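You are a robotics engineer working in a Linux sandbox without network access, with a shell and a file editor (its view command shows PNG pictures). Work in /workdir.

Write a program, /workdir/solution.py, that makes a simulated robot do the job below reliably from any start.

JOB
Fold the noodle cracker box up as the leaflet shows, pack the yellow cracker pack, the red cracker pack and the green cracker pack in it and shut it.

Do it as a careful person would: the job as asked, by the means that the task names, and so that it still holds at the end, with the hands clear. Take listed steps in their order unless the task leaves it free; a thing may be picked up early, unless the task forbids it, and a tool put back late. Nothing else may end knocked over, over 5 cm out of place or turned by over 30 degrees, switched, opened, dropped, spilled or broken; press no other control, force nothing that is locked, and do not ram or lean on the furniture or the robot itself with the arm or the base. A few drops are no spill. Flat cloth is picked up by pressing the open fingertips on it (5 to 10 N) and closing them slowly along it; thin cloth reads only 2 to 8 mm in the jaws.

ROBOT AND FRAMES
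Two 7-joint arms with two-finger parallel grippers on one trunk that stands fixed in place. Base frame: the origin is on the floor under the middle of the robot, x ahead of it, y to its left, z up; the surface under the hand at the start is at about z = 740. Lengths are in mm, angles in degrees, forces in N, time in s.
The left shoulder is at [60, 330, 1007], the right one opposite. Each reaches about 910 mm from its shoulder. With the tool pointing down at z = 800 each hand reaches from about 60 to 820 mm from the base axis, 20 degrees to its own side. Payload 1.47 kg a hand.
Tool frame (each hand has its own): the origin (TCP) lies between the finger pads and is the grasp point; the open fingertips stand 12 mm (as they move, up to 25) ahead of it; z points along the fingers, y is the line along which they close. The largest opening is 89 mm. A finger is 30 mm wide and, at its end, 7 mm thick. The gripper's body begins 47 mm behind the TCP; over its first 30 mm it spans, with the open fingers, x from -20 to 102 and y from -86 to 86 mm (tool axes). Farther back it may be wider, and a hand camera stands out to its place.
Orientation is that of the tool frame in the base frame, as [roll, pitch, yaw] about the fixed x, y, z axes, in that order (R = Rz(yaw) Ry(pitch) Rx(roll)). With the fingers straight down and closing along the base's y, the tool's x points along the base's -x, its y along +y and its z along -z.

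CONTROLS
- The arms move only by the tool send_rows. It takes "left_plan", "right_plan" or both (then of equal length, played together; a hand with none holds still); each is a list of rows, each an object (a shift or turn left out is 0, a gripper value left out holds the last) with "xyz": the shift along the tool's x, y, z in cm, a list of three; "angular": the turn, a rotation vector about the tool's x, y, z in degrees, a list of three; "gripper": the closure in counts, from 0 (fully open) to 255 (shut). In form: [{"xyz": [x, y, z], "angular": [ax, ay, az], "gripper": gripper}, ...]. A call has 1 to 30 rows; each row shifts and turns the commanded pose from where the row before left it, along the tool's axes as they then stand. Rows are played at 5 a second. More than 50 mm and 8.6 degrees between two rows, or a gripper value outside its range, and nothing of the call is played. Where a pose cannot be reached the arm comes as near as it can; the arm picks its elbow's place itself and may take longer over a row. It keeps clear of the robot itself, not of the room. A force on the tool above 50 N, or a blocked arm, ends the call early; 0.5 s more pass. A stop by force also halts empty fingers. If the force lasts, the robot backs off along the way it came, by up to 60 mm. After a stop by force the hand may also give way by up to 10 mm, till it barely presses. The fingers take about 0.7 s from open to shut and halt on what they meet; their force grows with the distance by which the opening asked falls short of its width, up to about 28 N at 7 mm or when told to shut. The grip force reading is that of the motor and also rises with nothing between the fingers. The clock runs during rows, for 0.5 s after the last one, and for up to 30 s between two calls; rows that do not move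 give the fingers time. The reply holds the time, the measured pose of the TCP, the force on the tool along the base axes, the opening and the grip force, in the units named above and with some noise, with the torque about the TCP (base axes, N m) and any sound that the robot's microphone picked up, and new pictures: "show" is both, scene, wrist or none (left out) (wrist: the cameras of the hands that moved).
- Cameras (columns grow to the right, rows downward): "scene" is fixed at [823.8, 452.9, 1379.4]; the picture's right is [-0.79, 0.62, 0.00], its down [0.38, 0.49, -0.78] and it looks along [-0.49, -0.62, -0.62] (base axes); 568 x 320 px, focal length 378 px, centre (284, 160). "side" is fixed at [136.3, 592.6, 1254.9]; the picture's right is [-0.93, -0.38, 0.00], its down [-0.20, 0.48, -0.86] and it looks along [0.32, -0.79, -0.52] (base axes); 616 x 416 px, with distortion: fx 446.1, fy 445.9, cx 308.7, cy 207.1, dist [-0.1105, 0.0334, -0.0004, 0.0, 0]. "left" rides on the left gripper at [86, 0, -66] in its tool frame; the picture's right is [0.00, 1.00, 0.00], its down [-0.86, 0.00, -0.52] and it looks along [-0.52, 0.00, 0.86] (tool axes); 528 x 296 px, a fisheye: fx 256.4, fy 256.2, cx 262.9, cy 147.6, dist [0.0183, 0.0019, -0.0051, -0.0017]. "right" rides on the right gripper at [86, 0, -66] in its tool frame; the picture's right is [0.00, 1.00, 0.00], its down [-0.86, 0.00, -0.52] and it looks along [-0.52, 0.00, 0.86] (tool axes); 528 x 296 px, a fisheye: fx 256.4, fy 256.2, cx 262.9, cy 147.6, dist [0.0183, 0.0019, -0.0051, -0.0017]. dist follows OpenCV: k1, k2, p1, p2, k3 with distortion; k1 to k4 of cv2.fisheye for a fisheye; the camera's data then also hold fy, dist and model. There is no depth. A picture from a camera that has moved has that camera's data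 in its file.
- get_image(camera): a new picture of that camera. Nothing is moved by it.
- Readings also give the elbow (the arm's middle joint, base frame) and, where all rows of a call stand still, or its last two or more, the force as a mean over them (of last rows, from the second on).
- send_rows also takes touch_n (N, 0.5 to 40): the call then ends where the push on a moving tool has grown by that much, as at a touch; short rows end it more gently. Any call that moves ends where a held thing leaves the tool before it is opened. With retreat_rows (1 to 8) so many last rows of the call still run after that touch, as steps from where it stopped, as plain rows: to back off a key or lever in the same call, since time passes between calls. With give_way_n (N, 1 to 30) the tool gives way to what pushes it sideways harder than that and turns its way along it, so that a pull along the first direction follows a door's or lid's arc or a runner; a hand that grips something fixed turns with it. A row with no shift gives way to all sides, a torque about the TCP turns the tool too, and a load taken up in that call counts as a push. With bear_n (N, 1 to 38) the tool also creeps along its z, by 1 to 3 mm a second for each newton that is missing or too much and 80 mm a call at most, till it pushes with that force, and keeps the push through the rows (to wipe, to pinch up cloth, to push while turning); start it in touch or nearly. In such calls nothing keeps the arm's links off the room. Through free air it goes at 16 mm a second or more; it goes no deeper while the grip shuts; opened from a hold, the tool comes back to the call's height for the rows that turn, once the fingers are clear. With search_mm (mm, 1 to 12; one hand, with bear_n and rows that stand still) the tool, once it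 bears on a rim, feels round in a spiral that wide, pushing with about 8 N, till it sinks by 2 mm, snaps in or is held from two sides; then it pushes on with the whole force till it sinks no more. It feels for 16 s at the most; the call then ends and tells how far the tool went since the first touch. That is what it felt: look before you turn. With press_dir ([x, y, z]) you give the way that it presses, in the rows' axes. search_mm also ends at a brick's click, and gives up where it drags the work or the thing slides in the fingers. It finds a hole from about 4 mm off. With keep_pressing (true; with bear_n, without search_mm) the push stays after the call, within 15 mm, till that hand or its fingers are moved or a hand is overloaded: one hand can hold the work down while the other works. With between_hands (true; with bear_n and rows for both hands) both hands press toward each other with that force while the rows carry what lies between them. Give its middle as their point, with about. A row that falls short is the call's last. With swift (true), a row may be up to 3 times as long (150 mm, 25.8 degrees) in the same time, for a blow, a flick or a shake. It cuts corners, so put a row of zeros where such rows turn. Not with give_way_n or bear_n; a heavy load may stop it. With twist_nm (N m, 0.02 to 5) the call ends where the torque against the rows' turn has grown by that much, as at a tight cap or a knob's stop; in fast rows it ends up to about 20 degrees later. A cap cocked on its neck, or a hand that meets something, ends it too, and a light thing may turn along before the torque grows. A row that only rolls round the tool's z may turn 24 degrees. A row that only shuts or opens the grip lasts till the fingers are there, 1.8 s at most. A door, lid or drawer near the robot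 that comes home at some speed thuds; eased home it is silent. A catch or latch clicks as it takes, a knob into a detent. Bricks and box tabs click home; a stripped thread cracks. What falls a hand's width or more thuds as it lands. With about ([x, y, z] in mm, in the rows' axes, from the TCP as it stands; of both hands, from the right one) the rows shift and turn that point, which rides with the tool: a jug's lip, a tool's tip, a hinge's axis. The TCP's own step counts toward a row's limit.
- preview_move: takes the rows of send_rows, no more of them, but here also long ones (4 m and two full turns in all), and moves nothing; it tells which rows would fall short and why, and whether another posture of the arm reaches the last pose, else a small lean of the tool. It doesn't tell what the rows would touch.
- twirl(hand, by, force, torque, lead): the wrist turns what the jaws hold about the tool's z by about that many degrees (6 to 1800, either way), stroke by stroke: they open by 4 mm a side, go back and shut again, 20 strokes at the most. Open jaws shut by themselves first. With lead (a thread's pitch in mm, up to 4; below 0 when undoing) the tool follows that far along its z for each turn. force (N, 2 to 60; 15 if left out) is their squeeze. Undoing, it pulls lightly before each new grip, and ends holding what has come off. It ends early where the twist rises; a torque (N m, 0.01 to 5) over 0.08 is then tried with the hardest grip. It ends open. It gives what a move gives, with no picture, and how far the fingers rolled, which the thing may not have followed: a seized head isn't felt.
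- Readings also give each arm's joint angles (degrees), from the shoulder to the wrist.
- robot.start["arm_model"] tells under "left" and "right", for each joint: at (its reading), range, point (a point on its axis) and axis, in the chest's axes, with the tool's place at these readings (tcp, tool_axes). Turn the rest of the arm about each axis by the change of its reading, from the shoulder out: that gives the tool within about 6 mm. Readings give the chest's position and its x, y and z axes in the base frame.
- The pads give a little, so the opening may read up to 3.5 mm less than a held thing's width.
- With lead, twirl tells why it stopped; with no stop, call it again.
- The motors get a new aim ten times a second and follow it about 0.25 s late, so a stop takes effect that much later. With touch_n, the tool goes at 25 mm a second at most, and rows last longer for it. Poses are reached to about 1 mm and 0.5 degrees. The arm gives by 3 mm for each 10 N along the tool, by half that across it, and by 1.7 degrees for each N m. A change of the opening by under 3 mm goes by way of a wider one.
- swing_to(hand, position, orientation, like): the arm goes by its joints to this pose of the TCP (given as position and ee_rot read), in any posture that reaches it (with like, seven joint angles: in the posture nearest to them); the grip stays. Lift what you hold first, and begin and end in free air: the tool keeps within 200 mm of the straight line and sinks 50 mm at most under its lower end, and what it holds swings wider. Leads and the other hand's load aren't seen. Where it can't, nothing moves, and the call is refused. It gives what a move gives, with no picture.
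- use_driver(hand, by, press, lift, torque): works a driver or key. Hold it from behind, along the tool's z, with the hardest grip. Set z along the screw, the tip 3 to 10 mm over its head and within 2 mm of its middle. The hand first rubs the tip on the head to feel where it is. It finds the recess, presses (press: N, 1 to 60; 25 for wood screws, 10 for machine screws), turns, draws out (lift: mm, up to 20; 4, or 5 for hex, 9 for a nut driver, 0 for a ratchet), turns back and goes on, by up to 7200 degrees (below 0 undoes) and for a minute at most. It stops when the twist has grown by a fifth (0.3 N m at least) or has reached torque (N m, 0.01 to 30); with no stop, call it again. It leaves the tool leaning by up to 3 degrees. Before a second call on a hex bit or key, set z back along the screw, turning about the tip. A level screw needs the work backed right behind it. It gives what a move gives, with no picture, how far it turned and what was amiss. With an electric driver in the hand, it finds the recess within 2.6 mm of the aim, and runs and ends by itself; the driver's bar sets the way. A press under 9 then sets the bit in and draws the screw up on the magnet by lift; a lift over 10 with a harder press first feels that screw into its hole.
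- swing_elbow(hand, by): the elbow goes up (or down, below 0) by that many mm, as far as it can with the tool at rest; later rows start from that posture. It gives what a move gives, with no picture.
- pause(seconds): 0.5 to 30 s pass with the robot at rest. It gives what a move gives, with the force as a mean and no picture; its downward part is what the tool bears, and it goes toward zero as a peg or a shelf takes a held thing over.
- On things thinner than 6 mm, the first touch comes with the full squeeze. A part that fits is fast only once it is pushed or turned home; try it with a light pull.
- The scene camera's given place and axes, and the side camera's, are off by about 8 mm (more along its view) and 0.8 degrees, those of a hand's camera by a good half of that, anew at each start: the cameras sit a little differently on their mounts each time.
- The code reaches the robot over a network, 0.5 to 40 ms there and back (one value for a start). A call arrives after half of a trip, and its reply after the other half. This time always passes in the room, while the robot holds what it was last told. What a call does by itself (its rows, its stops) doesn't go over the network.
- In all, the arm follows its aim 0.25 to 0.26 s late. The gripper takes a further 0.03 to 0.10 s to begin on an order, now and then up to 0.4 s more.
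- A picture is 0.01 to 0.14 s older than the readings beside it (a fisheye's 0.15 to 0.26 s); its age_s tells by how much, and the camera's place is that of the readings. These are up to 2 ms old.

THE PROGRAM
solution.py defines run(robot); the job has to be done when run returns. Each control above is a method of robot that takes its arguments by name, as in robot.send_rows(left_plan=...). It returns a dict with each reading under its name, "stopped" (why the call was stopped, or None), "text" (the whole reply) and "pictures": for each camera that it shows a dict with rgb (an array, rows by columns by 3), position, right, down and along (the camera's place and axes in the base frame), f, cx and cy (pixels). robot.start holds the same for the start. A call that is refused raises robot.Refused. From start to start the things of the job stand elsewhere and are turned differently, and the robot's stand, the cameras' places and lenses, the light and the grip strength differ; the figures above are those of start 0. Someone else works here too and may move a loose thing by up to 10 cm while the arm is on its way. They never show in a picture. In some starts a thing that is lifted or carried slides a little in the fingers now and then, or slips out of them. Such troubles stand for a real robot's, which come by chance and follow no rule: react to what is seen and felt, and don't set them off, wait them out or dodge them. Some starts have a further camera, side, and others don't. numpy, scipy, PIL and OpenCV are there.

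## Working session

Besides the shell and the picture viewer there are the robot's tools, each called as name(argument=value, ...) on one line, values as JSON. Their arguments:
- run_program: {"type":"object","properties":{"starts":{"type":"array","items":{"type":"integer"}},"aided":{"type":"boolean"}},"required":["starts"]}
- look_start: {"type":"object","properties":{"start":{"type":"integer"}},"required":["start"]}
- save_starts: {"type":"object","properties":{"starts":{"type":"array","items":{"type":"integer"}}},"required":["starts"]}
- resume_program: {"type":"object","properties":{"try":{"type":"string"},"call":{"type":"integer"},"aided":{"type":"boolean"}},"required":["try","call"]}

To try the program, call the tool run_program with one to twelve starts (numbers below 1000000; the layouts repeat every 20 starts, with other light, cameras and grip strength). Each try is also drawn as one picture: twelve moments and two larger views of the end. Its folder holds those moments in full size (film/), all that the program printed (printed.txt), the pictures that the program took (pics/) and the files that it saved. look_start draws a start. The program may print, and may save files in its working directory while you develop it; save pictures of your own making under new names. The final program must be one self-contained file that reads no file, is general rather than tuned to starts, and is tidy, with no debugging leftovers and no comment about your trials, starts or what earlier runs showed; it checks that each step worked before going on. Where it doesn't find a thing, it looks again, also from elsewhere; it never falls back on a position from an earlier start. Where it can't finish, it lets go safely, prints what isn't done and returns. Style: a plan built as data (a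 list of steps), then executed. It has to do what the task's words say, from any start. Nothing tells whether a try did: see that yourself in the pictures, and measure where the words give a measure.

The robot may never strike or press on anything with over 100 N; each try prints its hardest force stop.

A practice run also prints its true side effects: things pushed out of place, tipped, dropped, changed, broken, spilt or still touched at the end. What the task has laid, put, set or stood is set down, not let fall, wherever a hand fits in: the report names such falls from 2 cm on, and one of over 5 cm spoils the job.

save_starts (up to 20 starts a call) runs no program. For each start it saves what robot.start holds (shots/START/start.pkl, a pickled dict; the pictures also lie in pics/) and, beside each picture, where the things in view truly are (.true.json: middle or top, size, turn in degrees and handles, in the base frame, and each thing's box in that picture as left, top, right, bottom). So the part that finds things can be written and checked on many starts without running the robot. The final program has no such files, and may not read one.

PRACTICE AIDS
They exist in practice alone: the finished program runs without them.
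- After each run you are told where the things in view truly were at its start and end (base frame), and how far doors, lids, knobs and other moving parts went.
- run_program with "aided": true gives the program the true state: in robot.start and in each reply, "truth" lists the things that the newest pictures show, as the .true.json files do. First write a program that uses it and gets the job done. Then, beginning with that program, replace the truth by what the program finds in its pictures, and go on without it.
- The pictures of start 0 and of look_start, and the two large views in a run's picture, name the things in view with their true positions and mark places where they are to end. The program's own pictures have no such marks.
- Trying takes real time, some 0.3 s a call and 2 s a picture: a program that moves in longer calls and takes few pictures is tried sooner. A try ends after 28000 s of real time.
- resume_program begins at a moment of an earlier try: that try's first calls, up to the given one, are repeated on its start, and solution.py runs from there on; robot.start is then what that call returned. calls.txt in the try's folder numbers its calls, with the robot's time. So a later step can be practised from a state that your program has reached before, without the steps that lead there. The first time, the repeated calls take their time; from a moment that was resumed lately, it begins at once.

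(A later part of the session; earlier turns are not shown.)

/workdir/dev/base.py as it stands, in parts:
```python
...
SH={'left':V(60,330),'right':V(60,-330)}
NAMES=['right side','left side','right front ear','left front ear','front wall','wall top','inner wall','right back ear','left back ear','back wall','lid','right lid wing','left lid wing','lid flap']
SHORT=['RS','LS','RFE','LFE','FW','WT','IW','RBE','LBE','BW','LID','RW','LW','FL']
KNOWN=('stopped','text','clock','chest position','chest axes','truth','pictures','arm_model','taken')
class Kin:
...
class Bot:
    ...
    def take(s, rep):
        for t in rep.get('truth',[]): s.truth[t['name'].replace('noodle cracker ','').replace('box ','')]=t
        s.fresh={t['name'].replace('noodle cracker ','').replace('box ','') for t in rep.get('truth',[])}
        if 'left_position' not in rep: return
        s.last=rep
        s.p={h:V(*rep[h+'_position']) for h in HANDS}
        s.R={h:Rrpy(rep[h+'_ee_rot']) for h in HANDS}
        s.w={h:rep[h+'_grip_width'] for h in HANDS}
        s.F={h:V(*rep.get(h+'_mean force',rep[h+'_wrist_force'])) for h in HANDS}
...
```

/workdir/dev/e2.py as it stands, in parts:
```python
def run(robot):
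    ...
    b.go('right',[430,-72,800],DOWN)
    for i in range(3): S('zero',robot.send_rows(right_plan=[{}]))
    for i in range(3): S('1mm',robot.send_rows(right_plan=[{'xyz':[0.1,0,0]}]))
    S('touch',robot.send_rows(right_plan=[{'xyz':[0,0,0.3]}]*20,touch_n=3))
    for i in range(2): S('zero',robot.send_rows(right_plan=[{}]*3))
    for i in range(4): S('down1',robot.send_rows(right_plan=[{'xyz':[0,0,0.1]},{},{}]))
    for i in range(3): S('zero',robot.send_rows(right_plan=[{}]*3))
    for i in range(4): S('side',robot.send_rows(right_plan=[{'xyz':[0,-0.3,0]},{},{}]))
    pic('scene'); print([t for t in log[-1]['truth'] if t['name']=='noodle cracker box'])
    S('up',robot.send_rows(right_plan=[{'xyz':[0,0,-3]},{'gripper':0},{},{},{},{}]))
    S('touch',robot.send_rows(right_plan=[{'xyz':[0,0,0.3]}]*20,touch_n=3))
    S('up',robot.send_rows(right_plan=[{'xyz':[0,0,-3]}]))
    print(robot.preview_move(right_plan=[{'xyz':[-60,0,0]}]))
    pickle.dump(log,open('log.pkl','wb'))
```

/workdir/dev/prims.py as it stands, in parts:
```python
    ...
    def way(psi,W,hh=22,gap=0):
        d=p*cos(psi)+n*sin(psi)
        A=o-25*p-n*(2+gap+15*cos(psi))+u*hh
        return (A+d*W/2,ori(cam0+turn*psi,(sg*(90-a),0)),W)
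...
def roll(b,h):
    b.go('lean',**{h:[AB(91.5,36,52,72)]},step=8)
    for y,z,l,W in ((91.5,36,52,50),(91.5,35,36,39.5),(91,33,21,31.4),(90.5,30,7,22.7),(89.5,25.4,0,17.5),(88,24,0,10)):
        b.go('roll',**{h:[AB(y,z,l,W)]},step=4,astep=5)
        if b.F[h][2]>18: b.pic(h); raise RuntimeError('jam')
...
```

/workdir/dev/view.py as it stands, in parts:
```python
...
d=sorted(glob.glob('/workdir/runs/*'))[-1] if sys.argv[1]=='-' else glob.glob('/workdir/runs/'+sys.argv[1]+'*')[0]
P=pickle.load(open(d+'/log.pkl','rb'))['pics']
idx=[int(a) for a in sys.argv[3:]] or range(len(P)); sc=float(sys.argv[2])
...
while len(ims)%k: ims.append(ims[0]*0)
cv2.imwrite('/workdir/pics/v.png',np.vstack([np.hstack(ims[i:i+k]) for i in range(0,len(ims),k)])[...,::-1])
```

```bash
cd /workdir
mkdir -p src; cat > src/a_geom.py <<'E'
"""Fold a FEFCO 0426 box from its flat blank, pack three cracker packs and shut it.

Lengths are in mm, angles in degrees, forces in N.  Most places are given in
the box frame: origin under the middle of the floor panel, on the table; Y
toward the front wall, X toward the far side wall, Z up.
"""
import re
from collections import namedtuple

import cv2
import numpy as np
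from scipy.spatial.transform import Rotation


class Trouble(Exception):
    """A step did not work."""


# --------------------------------------------------------------- geometry

def vec(*values):
    return np.array(values, float)


X, Y, Z = np.eye(3)


def unit(v):
    return v / np.maximum(np.linalg.norm(v, axis=-1, keepdims=True), 1e-9)


def sin(a):
    return np.sin(np.radians(a))


def cos(a):
    return np.cos(np.radians(a))


def wrap(a, period=360):
    return (a + period / 2) % period - period / 2


def bearing(v):
    return np.degrees(np.arctan2(v[1], v[0]))


def turn(rotvec):
    return Rotation.from_rotvec(rotvec, degrees=True).as_matrix()


def rotvec(matrix):
    return Rotation.from_matrix(matrix).as_rotvec(degrees=True)


def ori(camera, lean=(0, 0)):
    """Fingers down, the hand's camera toward this azimuth, its body leaning this way."""
    return turn([-lean[1], lean[0], 0]) @ turn(Z * camera) @ np.diag([1., -1, -1])


def azimuth_and_lean(axes):
    """The inverse of ori."""
    up = -axes[:, 2]
    lean = unit(up[:2]) * np.degrees(np.arccos(min(up[2], 1)))
    return bearing(turn([-lean[1], lean[0], 0]).T @ axes[:, 0]), lean


class Frame:
    """A place on the table with a heading."""

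    def __init__(self, x, y, z, heading):
        self.origin, self.heading, self.axes = vec(x, y, z), heading, turn(Z * heading)

    def to_base(self, points):
        return self.origin + np.asarray(points, float) @ self.axes.T

    def from_base(self, points):
        return (np.asarray(points, float) - self.origin) @ self.axes

    def moved(self, dx, dy, dz, turned):
        return Frame(*(self.origin + (dx, dy, dz)), self.heading + turned)

    def gap(self, other):
        """How far a point of the box may lie from its place in the other frame."""
        turned = np.radians(abs(wrap(self.heading - other.heading)))
        return np.linalg.norm((self.origin - other.origin)[:2]) + 130 * turned

E
cat > src/b_model.py <<'E'

# --------------------------------------------------------------- the box

CARD = 3.0                      # thickness of the board
SIDE_X, FRONT_Y = 101.5, 86.5   # the floor's creases
WALL = 48.3                     # height of the sides, the front and the back wall
TOP_Y, INNER_Y = 134.8, 141.9   # the creases of the wall top
INNER = 46.1                    # height of the inner wall, without its tabs
EAR_Y = 83.3                    # the creases of the ears
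LID_X, LID_Y, FLAP_Y = 97.0, -134.8, -297.7
WING, FLAP = 40.0, 41.3
PACK = vec(125, 52, 20)
PACK_COLOURS = ('yellow', 'red', 'green')

Panel = namedtuple('Panel', 'parent crease out outline')


def strip(half_width, y0, y1):
    return [(-half_width, y0), (half_width, y0), (half_width, y1), (-half_width, y1)]


def make_panels():
    """Each panel of the flat blank: a point on its crease, the way out from it, its outline."""
    panels = {
        'floor': Panel(None, None, None, strip(SIDE_X, -FRONT_Y, FRONT_Y)),
        'front wall': Panel('floor', Y * FRONT_Y, Y, strip(101, FRONT_Y, TOP_Y)),
        'wall top': Panel('front wall', Y * TOP_Y, Y, strip(100, TOP_Y, INNER_Y)),
        'inner wall': Panel('wall top', Y * INNER_Y, Y, strip(99, INNER_Y, INNER_Y + INNER)),
        'back wall': Panel('floor', -Y * FRONT_Y, -Y, strip(LID_X, LID_Y, -FRONT_Y)),
        'lid': Panel('back wall', Y * LID_Y, -Y, strip(LID_X, FLAP_Y, LID_Y)),
        'flap': Panel('lid', Y * FLAP_Y, -Y,
                      [(-93, FLAP_Y), (93, FLAP_Y), (82, FLAP_Y - FLAP), (-82, FLAP_Y - FLAP)]),
    }
    rim = SIDE_X + WALL
    wing = [(0, 7), (10, 11), (20, 20), (32, 35), (WING, 50), (WING, 145), (0, 160)]
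    shapes = [
        ('side', 'floor', (SIDE_X, 0), (1, 0),
         [(SIDE_X, -EAR_Y), (rim, -EAR_Y), (rim, EAR_Y), (SIDE_X, EAR_Y)]),
        ('front ear', '{} side', (0, EAR_Y), (0, 1),
         [(103, EAR_Y), (rim, EAR_Y), (148, 125), (136, 142), (103, 142)]),
        ('back ear', '{} side', (0, -EAR_Y), (0, -1),
         [(103, -EAR_Y), (rim, -EAR_Y), (148, -118), (140, -137), (103, -137)]),
        ('wing', 'lid', (LID_X, 0), (1, 0), [(LID_X + d, LID_Y - s) for d, s in wing]),
    ]
    for which, sign in (('near', -1), ('far', 1)):
        for name, parent, crease, out, outline in shapes:
            panels[f'{which} {name}'] = Panel(
                parent.format(which), vec(sign * crease[0], crease[1], 0),
                vec(sign * out[0], out[1], 0), [(sign * x, y) for x, y in outline])
    return panels


PANELS = make_panels()


def place_panels(folds):
    """Where each panel's middle plane lies in the box frame, as axes and offset."""
    placed = {}
    for name, panel in PANELS.items():
        if panel.parent is None:
            placed[name] = np.eye(3), Z * CARD / 2
        else:
            axes, offset = placed[panel.parent]
            fold = turn(np.cross(panel.out, Z) * folds[name])
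            placed[name] = axes @ fold, offset + axes @ (panel.crease - fold @ panel.crease)
    return placed


def borders(name):
    """The straight borders of a panel: start, end and outward normal."""
    corners = np.array([(x, y, 0.) for x, y in PANELS[name].outline])
    starts, ends = corners, np.roll(corners, -1, axis=0)
    normals = unit(np.cross(ends - starts, Z))
    normals *= np.sign(np.sum(normals * (starts - corners.mean(0)), axis=1))[:, None]
    return starts, ends, normals


BORDERS = {name: borders(name) for name in PANELS}


def sample_borders(spacing=6):
    """Points along all borders: panel number, place, outward normal, whether it is a cut edge."""
    rows = []
    for number, name in enumerate(PANELS):
        creases = [p for n, p in PANELS.items() if p.parent and name in (n, p.parent)]
        for start, end, normal in zip(*BORDERS[name]):
            cut = not any(abs(normal @ p.out) > 0.999 and abs((start - p.crease) @ p.out) < 0.1
                          for p in creases)
            count = max(1, int(np.linalg.norm(end - start) / spacing))
            rows += [(number, start + (end - start) * (i + 0.5) / count, normal, cut)
                     for i in range(count)]
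    return [np.array(column) for column in zip(*rows)]


EDGE_PANEL, EDGE_POINT, EDGE_NORMAL, EDGE_CUT = sample_borders()


def board_depth(placed, eye, points):
    """How far along each ray from the eye through a point the board is first met (1: at it)."""
    nearest = np.full(len(points), np.inf)
    for name, (axes, offset) in placed.items():
        start, rays = (eye - offset) @ axes, (points - eye) @ axes
        depth = -start[2] / np.where(abs(rays[:, 2]) < 1e-9, 1e-9, rays[:, 2])
        corners, _, normals = BORDERS[name]
        outside = (start + rays * depth[:, None]) @ normals.T - np.sum(corners * normals, axis=1)
        hit = (outside.max(axis=1) <= 0) & (depth > 0)
        nearest = np.where(hit, np.minimum(nearest, depth), nearest)
    return nearest

E
cat > src/c_vision.py <<'E'

# --------------------------------------------------------------- seeing

class View:
    """A hand camera's picture; mount is the error of the camera's place (shift, turn)."""

    def __init__(self, hand, picture, blobs, mount):
        self.hand, self.picture, self.blobs = hand, picture, blobs
        self.rgb = np.asarray(picture['rgb'], np.float32)
        self.green = cv2.GaussianBlur(self.rgb[..., 1], (0, 0), 0.7)
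        self.set_mount(mount)

    def set_mount(self, mount):
        axes = np.array([self.picture[key] for key in ('right', 'down', 'along')], float).T
        self.eye = np.asarray(self.picture['position'], float) + axes @ mount[:3]
        self.axes = axes @ turn(mount[3:])

    def project(self, points):
        p = self.picture
        local = (points - self.eye) @ self.axes
        radius = np.hypot(local[..., 0], local[..., 1]) + 1e-9
        angle = np.arctan2(radius, local[..., 2])
        bent = angle * (1 + sum(k * angle ** (2 * i + 2) for i, k in enumerate(p['dist'])))
        scale = np.where(angle < 1.35, bent, 10) / radius
        return local[..., :2] * scale[..., None] * (p['f'], p['fy']) + (p['cx'], p['cy'])

    def shows(self, points):
        """Which points lie in the picture and are not hidden by a hand."""
        pixels = self.project(points)
        height, width = self.green.shape
        seen = np.all((pixels > 5) & (pixels < (width - 6, height - 6)), axis=-1)
        seen &= np.linalg.norm(pixels - (width / 2, height / 2), axis=-1) < 0.51 * width
        rays = points - self.eye
        length = np.linalg.norm(rays, axis=-1)
        for centre, radius in self.blobs:
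            along = np.clip(rays @ (centre - self.eye) / length, 0, length)
            nearest = self.eye + rays * (along / length)[..., None]
            seen &= np.linalg.norm(nearest - centre, axis=-1) > radius
        return seen

    @staticmethod
    def read(image, pixels):
        pixels = pixels.astype(np.float32)
        return cv2.remap(image, pixels[..., 0], pixels[..., 1], cv2.INTER_LINEAR,
                         borderMode=cv2.BORDER_REPLICATE)

    def from_above(self, image, middle, reach, cell):
        """The image laid on the level plane through middle, and where it is valid."""
        steps = np.arange(-reach, reach + cell / 2, cell)
        points = middle + steps[None, :, None] * X + steps[:, None, None] * Y
        return self.read(image, self.project(points)), self.shows(points)

    def find_steps(self, image, pixels, normals, reach):
        """Along each normal, the offset and the contrast of the best step from high to low."""
        offsets = np.arange(-reach - 2, reach + 2.1, 0.5)
        values = self.read(image, pixels[:, None] + normals[:, None] * offsets[None, :, None])
        drop = values[:, :-4] - values[:, 4:]
        offsets = offsets[2:-2]
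        peak = (drop[:, 1:-1] >= drop[:, :-2]) & (drop[:, 1:-1] > drop[:, 2:])
        contrast = drop[:, 1:-1] / (values[:, 1:-5] + 10)
        score = np.where(peak, contrast, 0) * np.exp(-0.5 * (offsets[1:-1] / (reach + 1)) ** 2)
        rows, best = np.arange(len(pixels)), score.argmax(axis=1)
        before, at, after = (drop[rows, best + i] for i in range(3))
        fine = 0.25 * (before - after) / np.minimum(before - 2 * at + after, -1e-6)
        found = np.where(peak[rows, best], contrast[rows, best], 0)
        return offsets[best + 1] + np.clip(fine, -0.25, 0.25), found


def solve(residuals, spread, rounds=3):
    """Robust least squares about zero; spread tells how far each unknown may be off."""
    values = np.zeros(len(spread))
    for _ in range(rounds):
        errors, scale = residuals(values)
        slopes = np.array([(residuals(values + step)[0] - errors) / 0.01
                           for step in np.eye(len(values)) * 0.01]).T
        weights = 0.3 / (1 + (errors / scale) ** 2) ** 2
        normal = slopes.T @ (slopes * weights[:, None]) + np.diag(1 / spread ** 2)
        values = values - np.linalg.solve(normal, slopes.T @ (errors * weights) + values / spread ** 2)
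    return values, np.sqrt(np.diag(np.linalg.inv(normal)))


def on_panels(placed, numbers, points):
    axes, offsets = (np.array(column)[numbers] for column in zip(*placed.values()))
    return np.einsum('nij,nj->ni', axes, points) + offsets


def visible_edges(view, frame, folds):
    """The borders at which this view should pass from pale board to something dark.

    Gives each one's panel, its place on that panel, its pixel and the outward normal there.
    """
    placed, eye = place_panels(folds), frame.from_base(view.eye)
    axes = np.array([a for a, _ in placed.values()])[EDGE_PANEL]
    middle = on_panels(placed, EDGE_PANEL, EDGE_POINT)
    distance = np.linalg.norm(eye - middle, axis=1)
    to_eye = np.einsum('nji,nj->ni', axes, unit(eye - middle))
    across = unit(np.cross(np.cross(Z, EDGE_NORMAL), to_eye))
    slant = np.sum(across * EDGE_NORMAL, axis=1)
    across *= np.sign(slant)[:, None]
    face = Z * np.sign(to_eye[:, 2:])
    local = EDGE_POINT + np.where(EDGE_CUT[:, None], face, across) * CARD / 2
    points = on_panels(placed, EDGE_PANEL, local)
    pixel_size = distance / view.picture['f']
    outward = np.einsum('nij,nj->ni', axes, across) * pixel_size[:, None]
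    in_front = 1 - 12 / distance
    beyond = board_depth(placed, eye, points + 3 * outward)
    before = board_depth(placed, eye, points - 2.5 * outward - np.sign(slant)[:, None] * 0)
    band = -np.sum(across * face, axis=1) * CARD / pixel_size
    usable = np.isinf(beyond) | (EDGE_CUT & (band > 1.3) & (beyond > in_front))
    usable &= np.isfinite(before) & (before > in_front)
    usable &= ~EDGE_CUT | (abs(slant) > 0.2)
    usable &= view.shows(frame.to_base(points))
    pixels = view.project(frame.to_base(points[usable]))
    tangents = np.einsum('nij,nj->ni', axes, np.cross(Z, EDGE_NORMAL))[usable]
    along = unit(view.project(frame.to_base(points[usable] + tangents)) - pixels)
    normals = along[:, ::-1] * (1, -1)
    out = view.project(frame.to_base((points + outward)[usable])) - pixels
    normals *= np.sign(np.sum(normals * out, axis=1))[:, None]
    return EDGE_PANEL[usable], local[usable], pixels, normals


Fit = namedtuple('Fit', 'frame folds doubt share count')


def fit_box(views, frame, folds, free=(), mounts=None, reaches=(12, 7, 4, 2.5, 2.5)):
    """Fit the box's place, the folds named in free and, if given, the cameras' mounts."""
    folds, free = dict(folds), list(free)
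    hands = sorted({view.hand for view in views}) if mounts else []
    spread = np.r_[30, 30, 8, [15] * len(free), [4, 4, 4, 0.5, 0.5, 0.5] * len(hands)]
    known = 3 + len(free)

    def changed(values):
        for view in views if hands else ():
            first = known + 6 * hands.index(view.hand)
            view.set_mount(mounts[view.hand] + values[first:first + 6])
        return (frame.moved(*values[:2], 0, values[2]),
                {**folds, **{name: folds[name] + v for name, v in zip(free, values[3:])}})

    for reach in reaches:
        matches, count = [], 0
        for view in views:
            panels, local, pixels, normals = visible_edges(view, frame, folds)
            if len(panels):
                offsets, contrast = view.find_steps(view.green, pixels, normals, reach)
                good = contrast > 0.12
                targets = pixels + normals * offsets[:, None]
                matches.append((view, panels[good], local[good], targets[good], normals[good]))
                count += len(panels)
        if sum(len(match[1]) for match in matches) < 20:
            return Fit(frame, folds, np.full(known, np.inf), 0, count)

        def residuals(values):
            new_frame, new_folds = changed(values)
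            placed = place_panels(new_folds)
            errors = [np.sum((view.project(new_frame.to_base(on_panels(placed, panels, local)))
                              - targets) * normals, axis=1)
                      for view, panels, local, targets, normals in matches]
            return np.concatenate(errors), 0.6 * reach

        values, doubt = solve(residuals, spread)
        share = np.sum(abs(residuals(values)[0]) < 1.2) / count
        frame, folds = changed(values)
        for i, hand in enumerate(hands):
            mounts[hand] = mounts[hand] + values[known + 6 * i:known + 6 * i + 6]
    return Fit(frame, folds, doubt[:known], share, count)


def slopes_of(image, blur):
    image = cv2.GaussianBlur(image, (0, 0), blur)
    return cv2.Sobel(image, cv2.CV_32F, 1, 0) / 8, cv2.Sobel(image, cv2.CV_32F, 0, 1) / 8


def search_box(view, frame, folds, reach, headings):
    """The likeliest place of the box within reach of frame, by its outline on the table."""
    cell, half = 4, 360
    plane = frame.origin + Z * CARD
    image, valid = view.from_above(np.log(view.green + 10), plane, reach + half, cell)
    gx, gy = slopes_of(image, 1)
    gain = cv2.erode(valid.astype(np.float32), np.ones((5, 5))) / (np.hypot(gx, gy) + 0.08)
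    gx, gy = gx * gain, gy * gain
    placed, best = place_panels(folds), (-np.inf, frame)
    for heading in headings:
        turned = frame.moved(0, 0, 0, heading)
        shape = np.zeros((2 * half // cell + 1,) * 2, np.float32)
        for name, (axes, offset) in placed.items():
            rays = turned.to_base(BORDERS[name][0] @ axes.T + offset) - view.eye
            shadow = view.eye + rays * ((plane[2] - view.eye[2]) / np.minimum(rays[:, 2:], -20))
            cv2.fillConvexPoly(shape, np.int32(np.round((shadow - plane + half)[:, :2] / cell)), 1)
        sx, sy = slopes_of(shape, 1.5)
        score = (cv2.matchTemplate(gx, sx, cv2.TM_CCORR) + cv2.matchTemplate(gy, sy, cv2.TM_CCORR))
        _, top, _, (column, row) = cv2.minMaxLoc(score)
        if top > best[0]:
            best = top, turned.moved(column * cell - reach, row * cell - reach, 0, 0)
    return best[1]

E
cat > dev/vt.py <<'E'
import sys,pickle,glob,time
exec(''.join(open('/workdir/src/'+f).read() for f in ('a_geom.py','b_model.py','c_vision.py')))
np.set_printoptions(suppress=True,precision=2,linewidth=200)
TN={'right side':'near side','left side':'far side','right front ear':'near front ear','left front ear':'far front ear','right back ear':'near back ear','left back ear':'far back ear','right lid wing':'near wing','left lid wing':'far wing','lid flap':'flap','front wall':'front wall','wall top':'wall top','inner wall':'inner wall','back wall':'back wall','lid':'lid'}
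def tipz(w): return 24.6-54.4+np.sqrt(55**2-(w/2-8.5)**2)
def blobs(rep,own):
    out=[]
    for h in ('left','right'):
        p=vec(*rep[h+'_position']); R=Rotation.from_euler('xyz',rep[h+'_ee_rot'],degrees=True).as_matrix(); w=rep[h+'_grip_width']; t=tipz(w)
        L=[((0,s*(w/2+y),t-z),r) for s in (1,-1) for y,z,r in ((4,8,18),(8,28,22),(12,55,28))]+[((0,0,-75),45)]
        if h!=own: L+=[((86,0,-80),42),((0,0,-140),65),((0,0,-220),75),((0,0,-300),90)]
        out+=[(p+R@vec(*c),r) for c,r in L]
    return out
def load(run):
    D=pickle.load(open(glob.glob(f'/workdir/runs/{run}*')[0]+'/log.pkl','rb')); out=[]; folds={n:0. for n in PANELS}; fr=None; rep=None; k=0
    for p in D['pics']:
        while k<p['n']:
            r=D['hist'][k]; k+=1
            if 'left_position' in r: rep=r
            for t in r.get('truth',[]):
                n=t['name'].replace('noodle cracker box ','')
                if n in TN and 'now' in t: folds[TN[n]]=t['now']
                if t['name']=='noodle cracker box': fr=Frame(*t['centre'][:2],740,t['yaw']%360-180)
        if p['cam'] in('left','right') and rep: out.append((View(p['cam'],p,blobs(rep,p['cam']),np.zeros(6)),fr,dict(folds)))
    return out
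def draw(v,fr,folds,sc=1.5):
    im=cv2.resize(v.picture['rgb'],None,fx=sc,fy=sc,interpolation=cv2.INTER_CUBIC)
    pa,lo,px,no=visible_edges(v,fr,folds)
    if len(px):
        off,c=v.find_steps(v.green,px,no,2.5)
        for p,o,k in zip(px,off,c): cv2.circle(im,tuple(int(round(a*4)) for a in (p+0.5)*sc-0.5),5,(0,255,0) if abs(o)<1.2 and k>0.12 else (255,0,0),-1,cv2.LINE_AA,2)
    return im
def sheet(ims,k=2):
    while len(ims)%k: ims.append(ims[0]*0)
    cv2.imwrite('/workdir/pics/v.png',np.vstack([np.hstack(ims[i:i+k]) for i in range(0,len(ims),k)])[...,::-1])
E
cat > dev/t1.py <<'E'
exec(open('/workdir/dev/vt.py').read())
for run in ('043_start0','043_start13','043_start15'):
    L=load(run); flat={n:0. for n in PANELS}; T=L[0][1]; t=time.time()
    for v,_,_ in L[:2]:
        f=search_box(v,Frame(440,-150,740,0),flat,300,range(-180,180,4)); print(v.hand,f.origin-T.origin,f.heading-T.heading,round(time.time()-t,1))
    M={h:np.zeros(6) for h in('left','right')}; vs=[l[0] for l in L[:-2]]
    r=fit_box(vs,f,flat,mounts=M,reaches=(14,9,6,4,2.5,2.5,2)); print(r.frame.origin-T.origin,round(r.frame.heading-T.heading,2),r.doubt,round(r.share,2),r.count,M,round(time.time()-t,1))
    for v,T2,_ in L:
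        v.set_mount(M[v.hand]); q=fit_box([v],T2,flat); print('   ',v.hand,(q.frame.origin-T2.origin)[:2],round(q.frame.heading-T2.heading,2),q.doubt,round(q.share,2),q.count)
    if run.endswith('13'):
        sheet([draw(v,r.frame,flat,1.0) for v in vs],3)
        acc=0; wt=0; xs=np.arange(-170,170,0.4); ys=np.arange(-355,205,0.4); P=r.frame.to_base(xs[:,None,None]*X+ys[None,:,None]*Y+Z*3)
        for v in vs:
            w=v.shows(P)/np.linalg.norm(P-v.eye,axis=-1)**6; acc=acc+v.read(v.rgb,v.project(P))*w[...,None]; wt=wt+w
        im=np.uint8(np.clip(acc/(wt[...,None]+1e-30),0,255)).copy()
        for n in PANELS: cv2.polylines(im,[np.int32([((y+355)/0.4*4,(x+170)/0.4*4) for x,y in PANELS[n].outline])],1,(0,0,255),1,cv2.LINE_AA,2)
        cv2.imwrite('pics/o.png',im[...,::-1])
E
python3 dev/t1.py
```

```text
left [-10.  -6.   0.] 0.0 0.6
right [ 2. -2.  0.] 0.0 1.3
[-0.54  0.79  0.  ] -0.19 [0.16 0.19 0.08] 0.8 1584 {'left': array([-1.57,  3.81,  4.81, -0.39,  0.35, -0.14]), 'right': array([ 4.43, -1.24, -2.9 , -0.12,  0.01,  0.19])} 1.9
    left [-0.84  1.24] -0.11 [0.58 0.64 0.26] 0.95 182
    right [-0.87  0.72] -0.27 [0.42 0.49 0.13] 0.86 245
    right [-0.67  0.84] -0.15 [0.68 0.56 0.19] 0.81 141
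    right [-0.87  1.34] -0.01 [0.39 0.44 0.13] 0.79 209
    right [-0.63  0.89] -0.03 [0.42 0.53 0.15] 0.79 133
    left [0.75 0.41] 0.18 [0.43 0.52 0.15] 0.75 191
    left [-0.55  0.62] -0.15 [0.42 0.49 0.22] 0.85 105
    left [0.19 0.77] -0.27 [0.41 0.46 0.12] 0.77 216
    left [-0.2   1.21] -0.3 [0.45 0.6  0.14] 0.72 163
    left [ 0.63 -0.12] 0.5 [0.34 0.86 0.2 ] 0.79 133
    right [0.53 0.81] 0.16 [0.43 0.58 0.13] 0.74 181
left [-8. 10.  0.] -2.0 0.6
right [-4.  2.  0.] 2.0 1.3
[-0.7   1.01  0.  ] 0.33 [0.15 0.19 0.07] 0.82 1576 {'left': array([ 1.22,  0.88, -7.09, -0.63, -0.23, -0.33]), 'right': array([-1.69,  0.31, 10.49, -0.09, -0.02, -0.16])} 1.9
    left [-0.72  0.07] 0.36 [0.46 0.63 0.18] 0.96 199
    right [-0.84  0.57] 0.33 [0.36 0.43 0.12] 0.87 258
    right [-1.25  1.55] 0.41 [0.8  0.55 0.21] 0.81 144
    right [-1.16  0.81] 0.43 [0.36 0.44 0.13] 0.82 196
    right [-0.96  1.4 ] 0.08 [0.38 0.66 0.22] 0.81 121
    left [-0.83  2.23] 0.26 [0.36 0.43 0.12] 0.8 246
    left [0.19 0.21] 0.23 [0.43 0.51 0.23] 0.9 108
    left [-0.79  0.35] 0.42 [0.41 0.49 0.14] 0.84 136
    left [-0.34  1.06] 0.27 [0.37 0.56 0.14] 0.78 169
    left [0.15 1.73] 0.38 [0.34 0.62 0.14] 0.76 161
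    right [-1.2   2.21] 0.34 [0.47 0.48 0.14] 0.73 180
left [-3. -7.  0.] -1.0 0.6
right [-7. -3.  0.] -1.0 1.2
[-0.05  1.3   0.  ] 0.17 [0.15 0.2  0.07] 0.8 1622 {'left': array([ 2.27, -1.33,  2.06, -0.55,  0.12, -0.14]), 'right': array([-2.81,  5.33, -6.97, -0.55,  0.55,  0.38])} 1.9
    left [-0.57 -0.58] 0.26 [0.48 0.66 0.2 ] 0.94 208
    right [0.23 1.59] 0.11 [0.43 0.51 0.14] 0.9 226
    right [-1.5   1.91] 0.4 [0.91 0.57 0.23] 0.72 141
    right [-0.08  2.86] 0.31 [0.39 0.44 0.12] 0.83 223
    right [-0.65  1.11] 0.37 [0.33 0.83 0.24] 0.93 101
    left [0.16 0.82] 0.17 [0.3  0.44 0.11] 0.82 262
    left [0.22 0.81] 0.27 [0.47 0.52 0.27] 0.86 106
    left [0.03 0.05] 0.1 [0.51 0.4  0.15] 0.72 208
    left [0.3  1.25] 0.21 [0.29 0.53 0.14] 0.86 145
    left [ 2.52 -0.29] 0.27 [0.35 0.93 0.19] 0.73 142
    right [1.93 3.13] 0.07 [0.49 0.49 0.14] 0.79 163
```

View /workdir/pics/o.png

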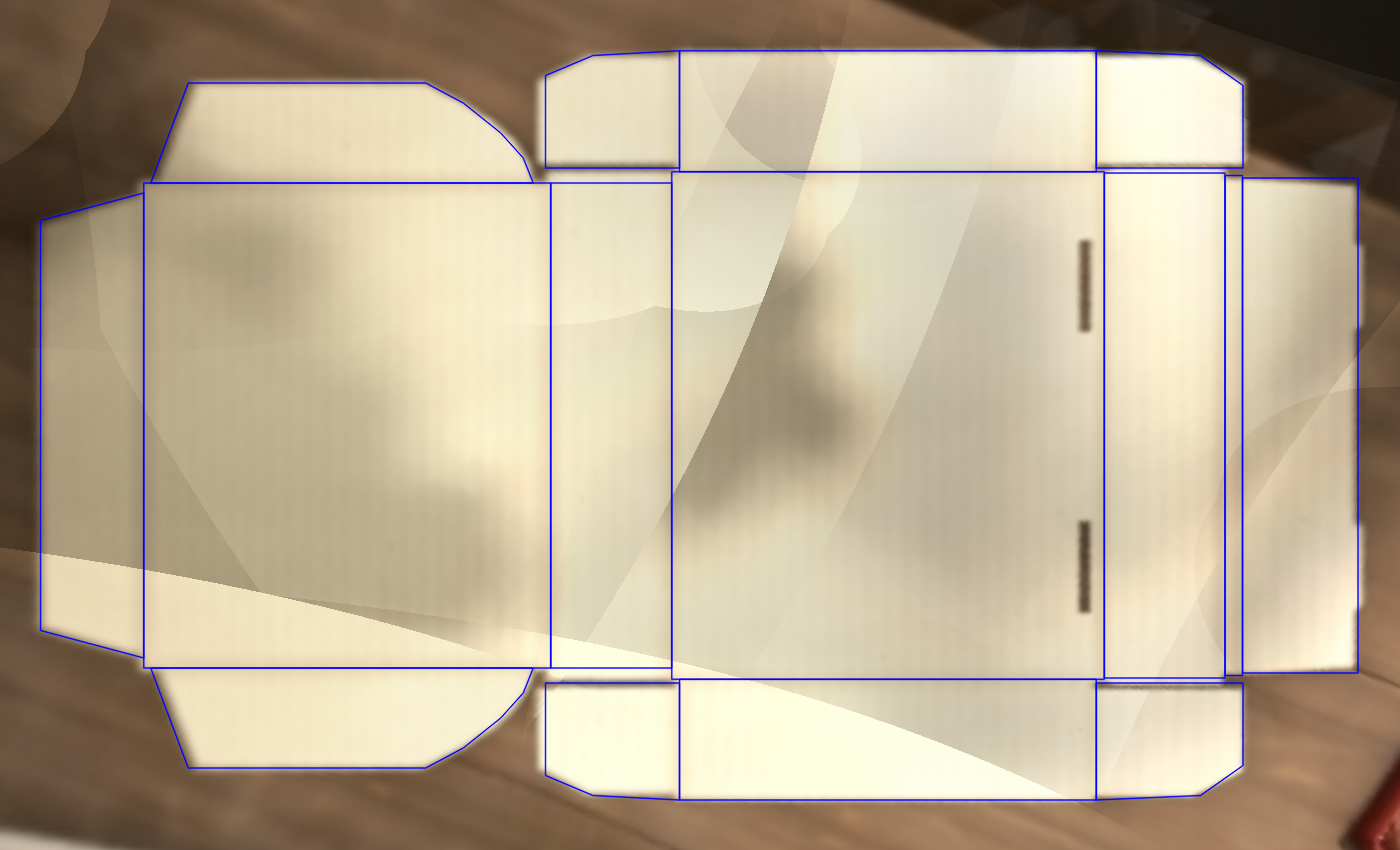

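```bash
cd /workdir; python3 - <<'E'
s=open('src/b_model.py').read()
s=s.replace("strip(101, FRONT_Y, TOP_Y)","strip(SIDE_X, FRONT_Y, TOP_Y)").replace("strip(LID_X, LID_Y, -FRONT_Y)","strip(SIDE_X, LID_Y, -FRONT_Y)")
s=s.replace("strip(99, INNER_Y, INNER_Y + INNER)","""
                            [(-99.5, INNER_Y), (99.5, INNER_Y),
                             (97, INNER_Y + INNER), (-97, INNER_Y + INNER)]""").replace("Y, \n","Y,\n")
s=s.replace("[(103, EAR_Y), (rim, EAR_Y), (148, 125), (136, 142), (103, 142)]","[(104.5, EAR_Y), (rim, EAR_Y), (148, 125), (136, 142), (104.5, 142)]")
s=s.replace("[(103, -EAR_Y), (rim, -EAR_Y), (148, -118), (140, -137), (103, -137)]","[(104.5, -EAR_Y), (rim, -EAR_Y), (148, -122), (138, -140), (104.5, -140)]")
open('src/b_model.py','w').write(s)
s=open('src/c_vision.py').read()
s=s.replace(" - np.sign(slant)[:, None] * 0","")
open('src/c_vision.py','w').write(s)
E
cat > dev/t2.py <<'E'
exec(open('/workdir/dev/vt.py').read())
from collections import defaultdict
acc=defaultdict(list); flat={n:0. for n in PANELS}; names=list(PANELS)
for run in ('043_start0','043_start13','043_start15'):
    L=load(run); T=L[0][1]; vs=[l[0] for l in L[:-2]]
    for fs in (0.99,1.01,1.0):
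        for v in vs: v.picture['f']=256.4*fs; v.picture['fy']=256.2*fs; v.set_mount(np.zeros(6))
        M={h:np.zeros(6) for h in('left','right')}
        r=fit_box(vs,T,flat,mounts=M,reaches=(14,9,6,4,2.5,2.5,2,2)); print(fs,T.from_base(r.frame.origin),round(r.frame.heading-T.heading,2),round(r.share,3),M)
    for v in vs:
        pa,lo,px,no=visible_edges(v,r.frame,flat); off,c=v.find_steps(v.green,px,no,4)
        for a,l,o,k,n_,p_ in zip(pa,lo,off,c,no,px):
            i=np.argmin(np.linalg.norm(EDGE_POINT[:,:2]-l[:2],axis=1)+1e3*(EDGE_PANEL!=a)); nn=EDGE_NORMAL[i]
            g=(v.project(r.frame.to_base(l+nn+Z*1.5))-v.project(r.frame.to_base(l+Z*1.5)))@n_
            if k>0.2 and g>0.5: acc[(names[a].replace('near ','').replace('far ',''),round(abs(nn[0])*1.0,2),round(nn[1],2))].append((o/g,abs(l[0]),l[1],(r.frame.from_base(v.eye)-l)@nn>0))
for k,a in acc.items():
    a=np.array(a); i=0 if abs(k[2])>0.7 else 1; c=a[:,1+i]; lo=c<np.median(c)
    print(k,len(a),'med %.2f  lo %.2f hi %.2f  facing %.2f away %.2f'%(np.median(a[:,0]),np.median(a[lo,0]) if lo.any() else 0,np.median(a[~lo,0]),np.median(a[a[:,3]>0,0]) if (a[:,3]>0).any() else 9,np.median(a[a[:,3]==0,0]) if (a[:,3]==0).any() else 9))
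E
python3 dev/t2.py
```

```text
0.99 [-0.88  0.31  0.  ] -0.1 0.915 {'left': array([-2.32,  5.34,  9.08, -0.11,  0.49, -0.16]), 'right': array([ 4.11, -0.32,  1.29,  0.01,  0.11,  0.14])}
1.01 [-0.9   0.88  0.  ] -0.16 0.91 {'left': array([-0.52,  2.81,  0.16, -0.58,  0.21, -0.16]), 'right': array([ 5.56, -1.46, -6.83, -0.18, -0.14,  0.19])}
1.0 [-0.9   0.52  0.  ] -0.13 0.927 {'left': array([-1.36,  3.96,  4.58, -0.37,  0.34, -0.15]), 'right': array([ 4.9 , -1.06, -2.82, -0.11, -0.02,  0.17])}
0.99 [-0.3   1.16  0.  ] 0.39 0.913 {'left': array([-0.32,  0.84, -2.94, -0.61, -0.  , -0.39]), 'right': array([-2.26,  0.84, 14.39,  0.01,  0.08, -0.2 ])}
1.01 [-0.2   1.41  0.  ] 0.21 0.924 {'left': array([  2.84,   0.41, -11.53,  -0.74,  -0.49,  -0.27]), 'right': array([-1.85,  0.  ,  6.53, -0.15, -0.07, -0.06])}
1.0 [-0.22  1.29  0.  ] 0.3 0.934 {'left': array([ 1.14,  0.8 , -7.24, -0.65, -0.23, -0.34]), 'right': array([-2.13,  0.29, 10.39, -0.09,  0.01, -0.14])}
0.99 [-0.36  1.09  0.  ] 0.23 0.891 {'left': array([ 1.47, -0.87,  6.15, -0.45,  0.24, -0.15]), 'right': array([-1.88,  6.82, -2.66, -0.33,  0.48,  0.34])}
1.01 [-0.32  1.79  0.  ] 0.22 0.903 {'left': array([ 2.88, -2.43, -2.46, -0.74,  0.03, -0.14]), 'right': array([ -0.93,   5.65, -11.26,  -0.51,   0.34,   0.38])}
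1.0 [-0.33  1.42  0.  ] 0.22 0.917 {'left': array([ 2.29, -1.66,  1.96, -0.6 ,  0.12, -0.15]), 'right': array([-1.72,  5.97, -6.99, -0.46,  0.44,  0.36])}
('inner wall', np.float64(1.0), np.float64(0.05)) 163 med -0.78  lo -0.62 hi -0.83  facing -0.59 away -0.84
('back wall', np.float64(0.0), np.float64(-1.0)) 14 med 0.54  lo 0.00 hi 0.54  facing 9.00 away 0.54
('lid', np.float64(1.0), np.float64(0.0)) 44 med 0.15  lo 0.01 hi 0.25  facing -0.01 away 0.20
('flap', np.float64(0.97), np.float64(-0.26)) 78 med -0.35  lo -0.70 hi -0.08  facing 0.02 away -0.40
('side', np.float64(1.0), np.float64(-0.0)) 618 med 0.03  lo 0.03 hi 0.05  facing -0.06 away 0.06
('front ear', np.float64(1.0), np.float64(0.04)) 143 med -0.83  lo -1.55 hi -0.59  facing -0.77 away -0.83
('front ear', np.float64(0.82), np.float64(0.58)) 81 med 0.38  lo -0.50 hi 0.84  facing 0.68 away 0.37
('back ear', np.float64(1.0), np.float64(-0.05)) 114 med -0.84  lo -0.46 hi -1.38  facing -0.67 away -0.94
('back ear', np.float64(0.87), np.float64(-0.49)) 53 med -0.48  lo -0.22 hi -0.60  facing -0.11 away -0.64
('back ear', np.float64(0.0), np.float64(-1.0)) 85 med 0.28  lo 0.28 hi 0.29  facing 9.00 away 0.28
('back ear', np.float64(1.0), np.float64(0.0)) 41 med -0.64  lo -0.58 hi -0.71  facing -0.67 away -0.46
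('wing', np.float64(0.37), np.float64(0.93)) 23 med 0.38  lo 0.00 hi 0.38  facing 0.45 away 0.30
('wing', np.float64(0.67), np.float64(0.74)) 50 med 1.31  lo 1.11 hi 1.36  facing 1.47 away 0.98
('wing', np.float64(0.78), np.float64(0.62)) 75 med 0.77  lo 0.22 hi 1.03  facing 0.96 away 0.65
('wing', np.float64(0.88), np.float64(0.47)) 49 med -0.14  lo 0.00 hi -0.14  facing 0.11 away -0.29
('wing', np.float64(1.0), np.float64(0.0)) 266 med 0.43  lo 0.45 hi 0.43  facing 0.49 away 0.39
('wing', np.float64(0.35), np.float64(-0.94)) 58 med -1.84  lo -1.68 hi -2.14  facing 9.00 away -1.84
('lid', np.float64(0.0), np.float64(-1.0)) 8 med 1.31  lo 0.00 hi 1.31  facing 9.00 away 1.31
('flap', np.float64(0.0), np.float64(-1.0)) 89 med 0.35  lo 0.34 hi 0.41  facing 9.00 away 0.35
('side', np.float64(0.0), np.float64(-1.0)) 8 med 0.11  lo 0.00 hi 0.11  facing 0.11 away -0.07
('wall top', np.float64(1.0), np.float64(0.0)) 13 med -1.26  lo 0.00 hi -1.26  facing -1.11 away -1.49
('inner wall', np.float64(0.0), np.float64(1.0)) 384 med -0.46  lo -0.78 hi 0.84  facing 9.00 away -0.46
('front ear', np.float64(0.0), np.float64(1.0)) 136 med 0.26  lo 0.34 hi 0.23  facing 0.63 away 0.21
('front wall', np.float64(0.0), np.float64(1.0)) 3 med 0.35  lo 0.00 hi 0.35  facing 9.00 away 0.35
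('front ear', np.float64(1.0), np.float64(0.0)) 49 med -0.46  lo -0.91 hi -0.28  facing -0.46 away -0.31
('side', np.float64(0.0), np.float64(1.0)) 10 med -1.76  lo 0.00 hi -1.76  facing -1.73 away -1.78
('wall top', np.float64(0.0), np.float64(1.0)) 1 med 6.27  lo 0.00 hi 6.27  facing 9.00 away 6.27
```

```bash
cd /workdir; python3 - <<'E'
s=open('src/b_model.py').read()
s=s.replace("strip(100, TOP_Y, INNER_Y)","strip(98.8, TOP_Y, INNER_Y)").replace("(-99.5, INNER_Y), (99.5, INNER_Y)","(-98.8, INNER_Y), (98.8, INNER_Y)").replace("(97, INNER_Y + INNER), (-97, INNER_Y + INNER)","(96.2, INNER_Y + INNER), (-96.2, INNER_Y + INNER)")
s=s.replace("INNER = 46.1 ","INNER = 46.3 ").replace("WING, FLAP = 40.0, 41.3","WING, FLAP = 40.4, 40.7")
s=s.replace("[(104.5, EAR_Y), (rim, EAR_Y), (148, 125), (136, 142), (104.5, 142)]","[(105, EAR_Y), (rim, EAR_Y), (147, 126.5), (136.5, 143.2), (105, 143.2)]")
s=s.replace("[(104.5, -EAR_Y), (rim, -EAR_Y), (148, -122), (138, -140), (104.5, -140)]","[(105, -EAR_Y), (rim, -EAR_Y), (146.7, -122), (137.5, -139.3), (105, -139.3)]")
s=s.replace("[(0, 7), (10, 11), (20, 20), (32, 35), (WING, 50), (WING, 145), (0, 160)]","[(0, 6), (10.5, 9.5), (21, 18), (32.5, 33.5), (WING, 49.5), (WING, 142), (0, 157.3)]")
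open('src/b_model.py','w').write(s)
E
cat > dev/t3.py <<'E'
exec(open('/workdir/dev/vt.py').read())
ims=[]
for run,i,free in (('022',3,['near side','far side','near front ear','far front ear']),('029',-1,['front wall']),('030',3,['near back ear','far back ear']),('040',-1,['back wall','lid','near wing','flap']),('041',-2,['back wall','lid']),('042',-1,['lid'])):
    v,T,folds=load(run)[i]; t=time.time()
    r=fit_box([v],T,folds,free); print(run,T.from_base(r.frame.origin),round(r.frame.heading-T.heading,1),[(n,round(folds[n]),round(r.folds[n])) for n in free],r.doubt,round(r.share,2),r.count,round(time.time()-t,2))
    ims.append(draw(v,r.frame,r.folds))
sheet(ims)
E
python3 dev/t3.py
```

```text
022 [ 0.09 -1.31  0.  ] 0.1 [('near side', 82, 79), ('far side', 83, 81), ('near front ear', 78, 78), ('far front ear', 78, 79)] [ 0.51  0.36  0.16  1.46  1.03 15.    0.85] 0.84 109 0.09
029 [-0.59 -3.52  0.  ] 0.2 [('front wall', 89, 88)] [0.8  1.01 0.25 1.19] 0.88 127 0.07
030 [ 6.68 -1.77  0.  ] -1.2 [('near back ear', 88, 105), ('far back ear', 87, 77)] [ 0.79  0.62  0.24 14.98  4.73] 0.33 125 0.07
040 [-1.61 -2.96  0.  ] 0.4 [('back wall', 38, 36), ('lid', 25, 28), ('near wing', 52, 53), ('flap', 99, 99)] [ 0.28  0.33  0.18  1.2   2.02  0.85 15.  ] 0.76 266 0.09
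041 [-1.08 -0.8   0.  ] 0.5 [('back wall', 38, 52), ('lid', 25, 1)] [0.76 0.24 0.25 3.51 5.82] 0.61 122 0.08
042 [ 3.11 -4.33  0.  ] 0.5 [('lid', 90, 110)] [0.5  0.24 0.21 6.31] 0.42 183 0.07
```

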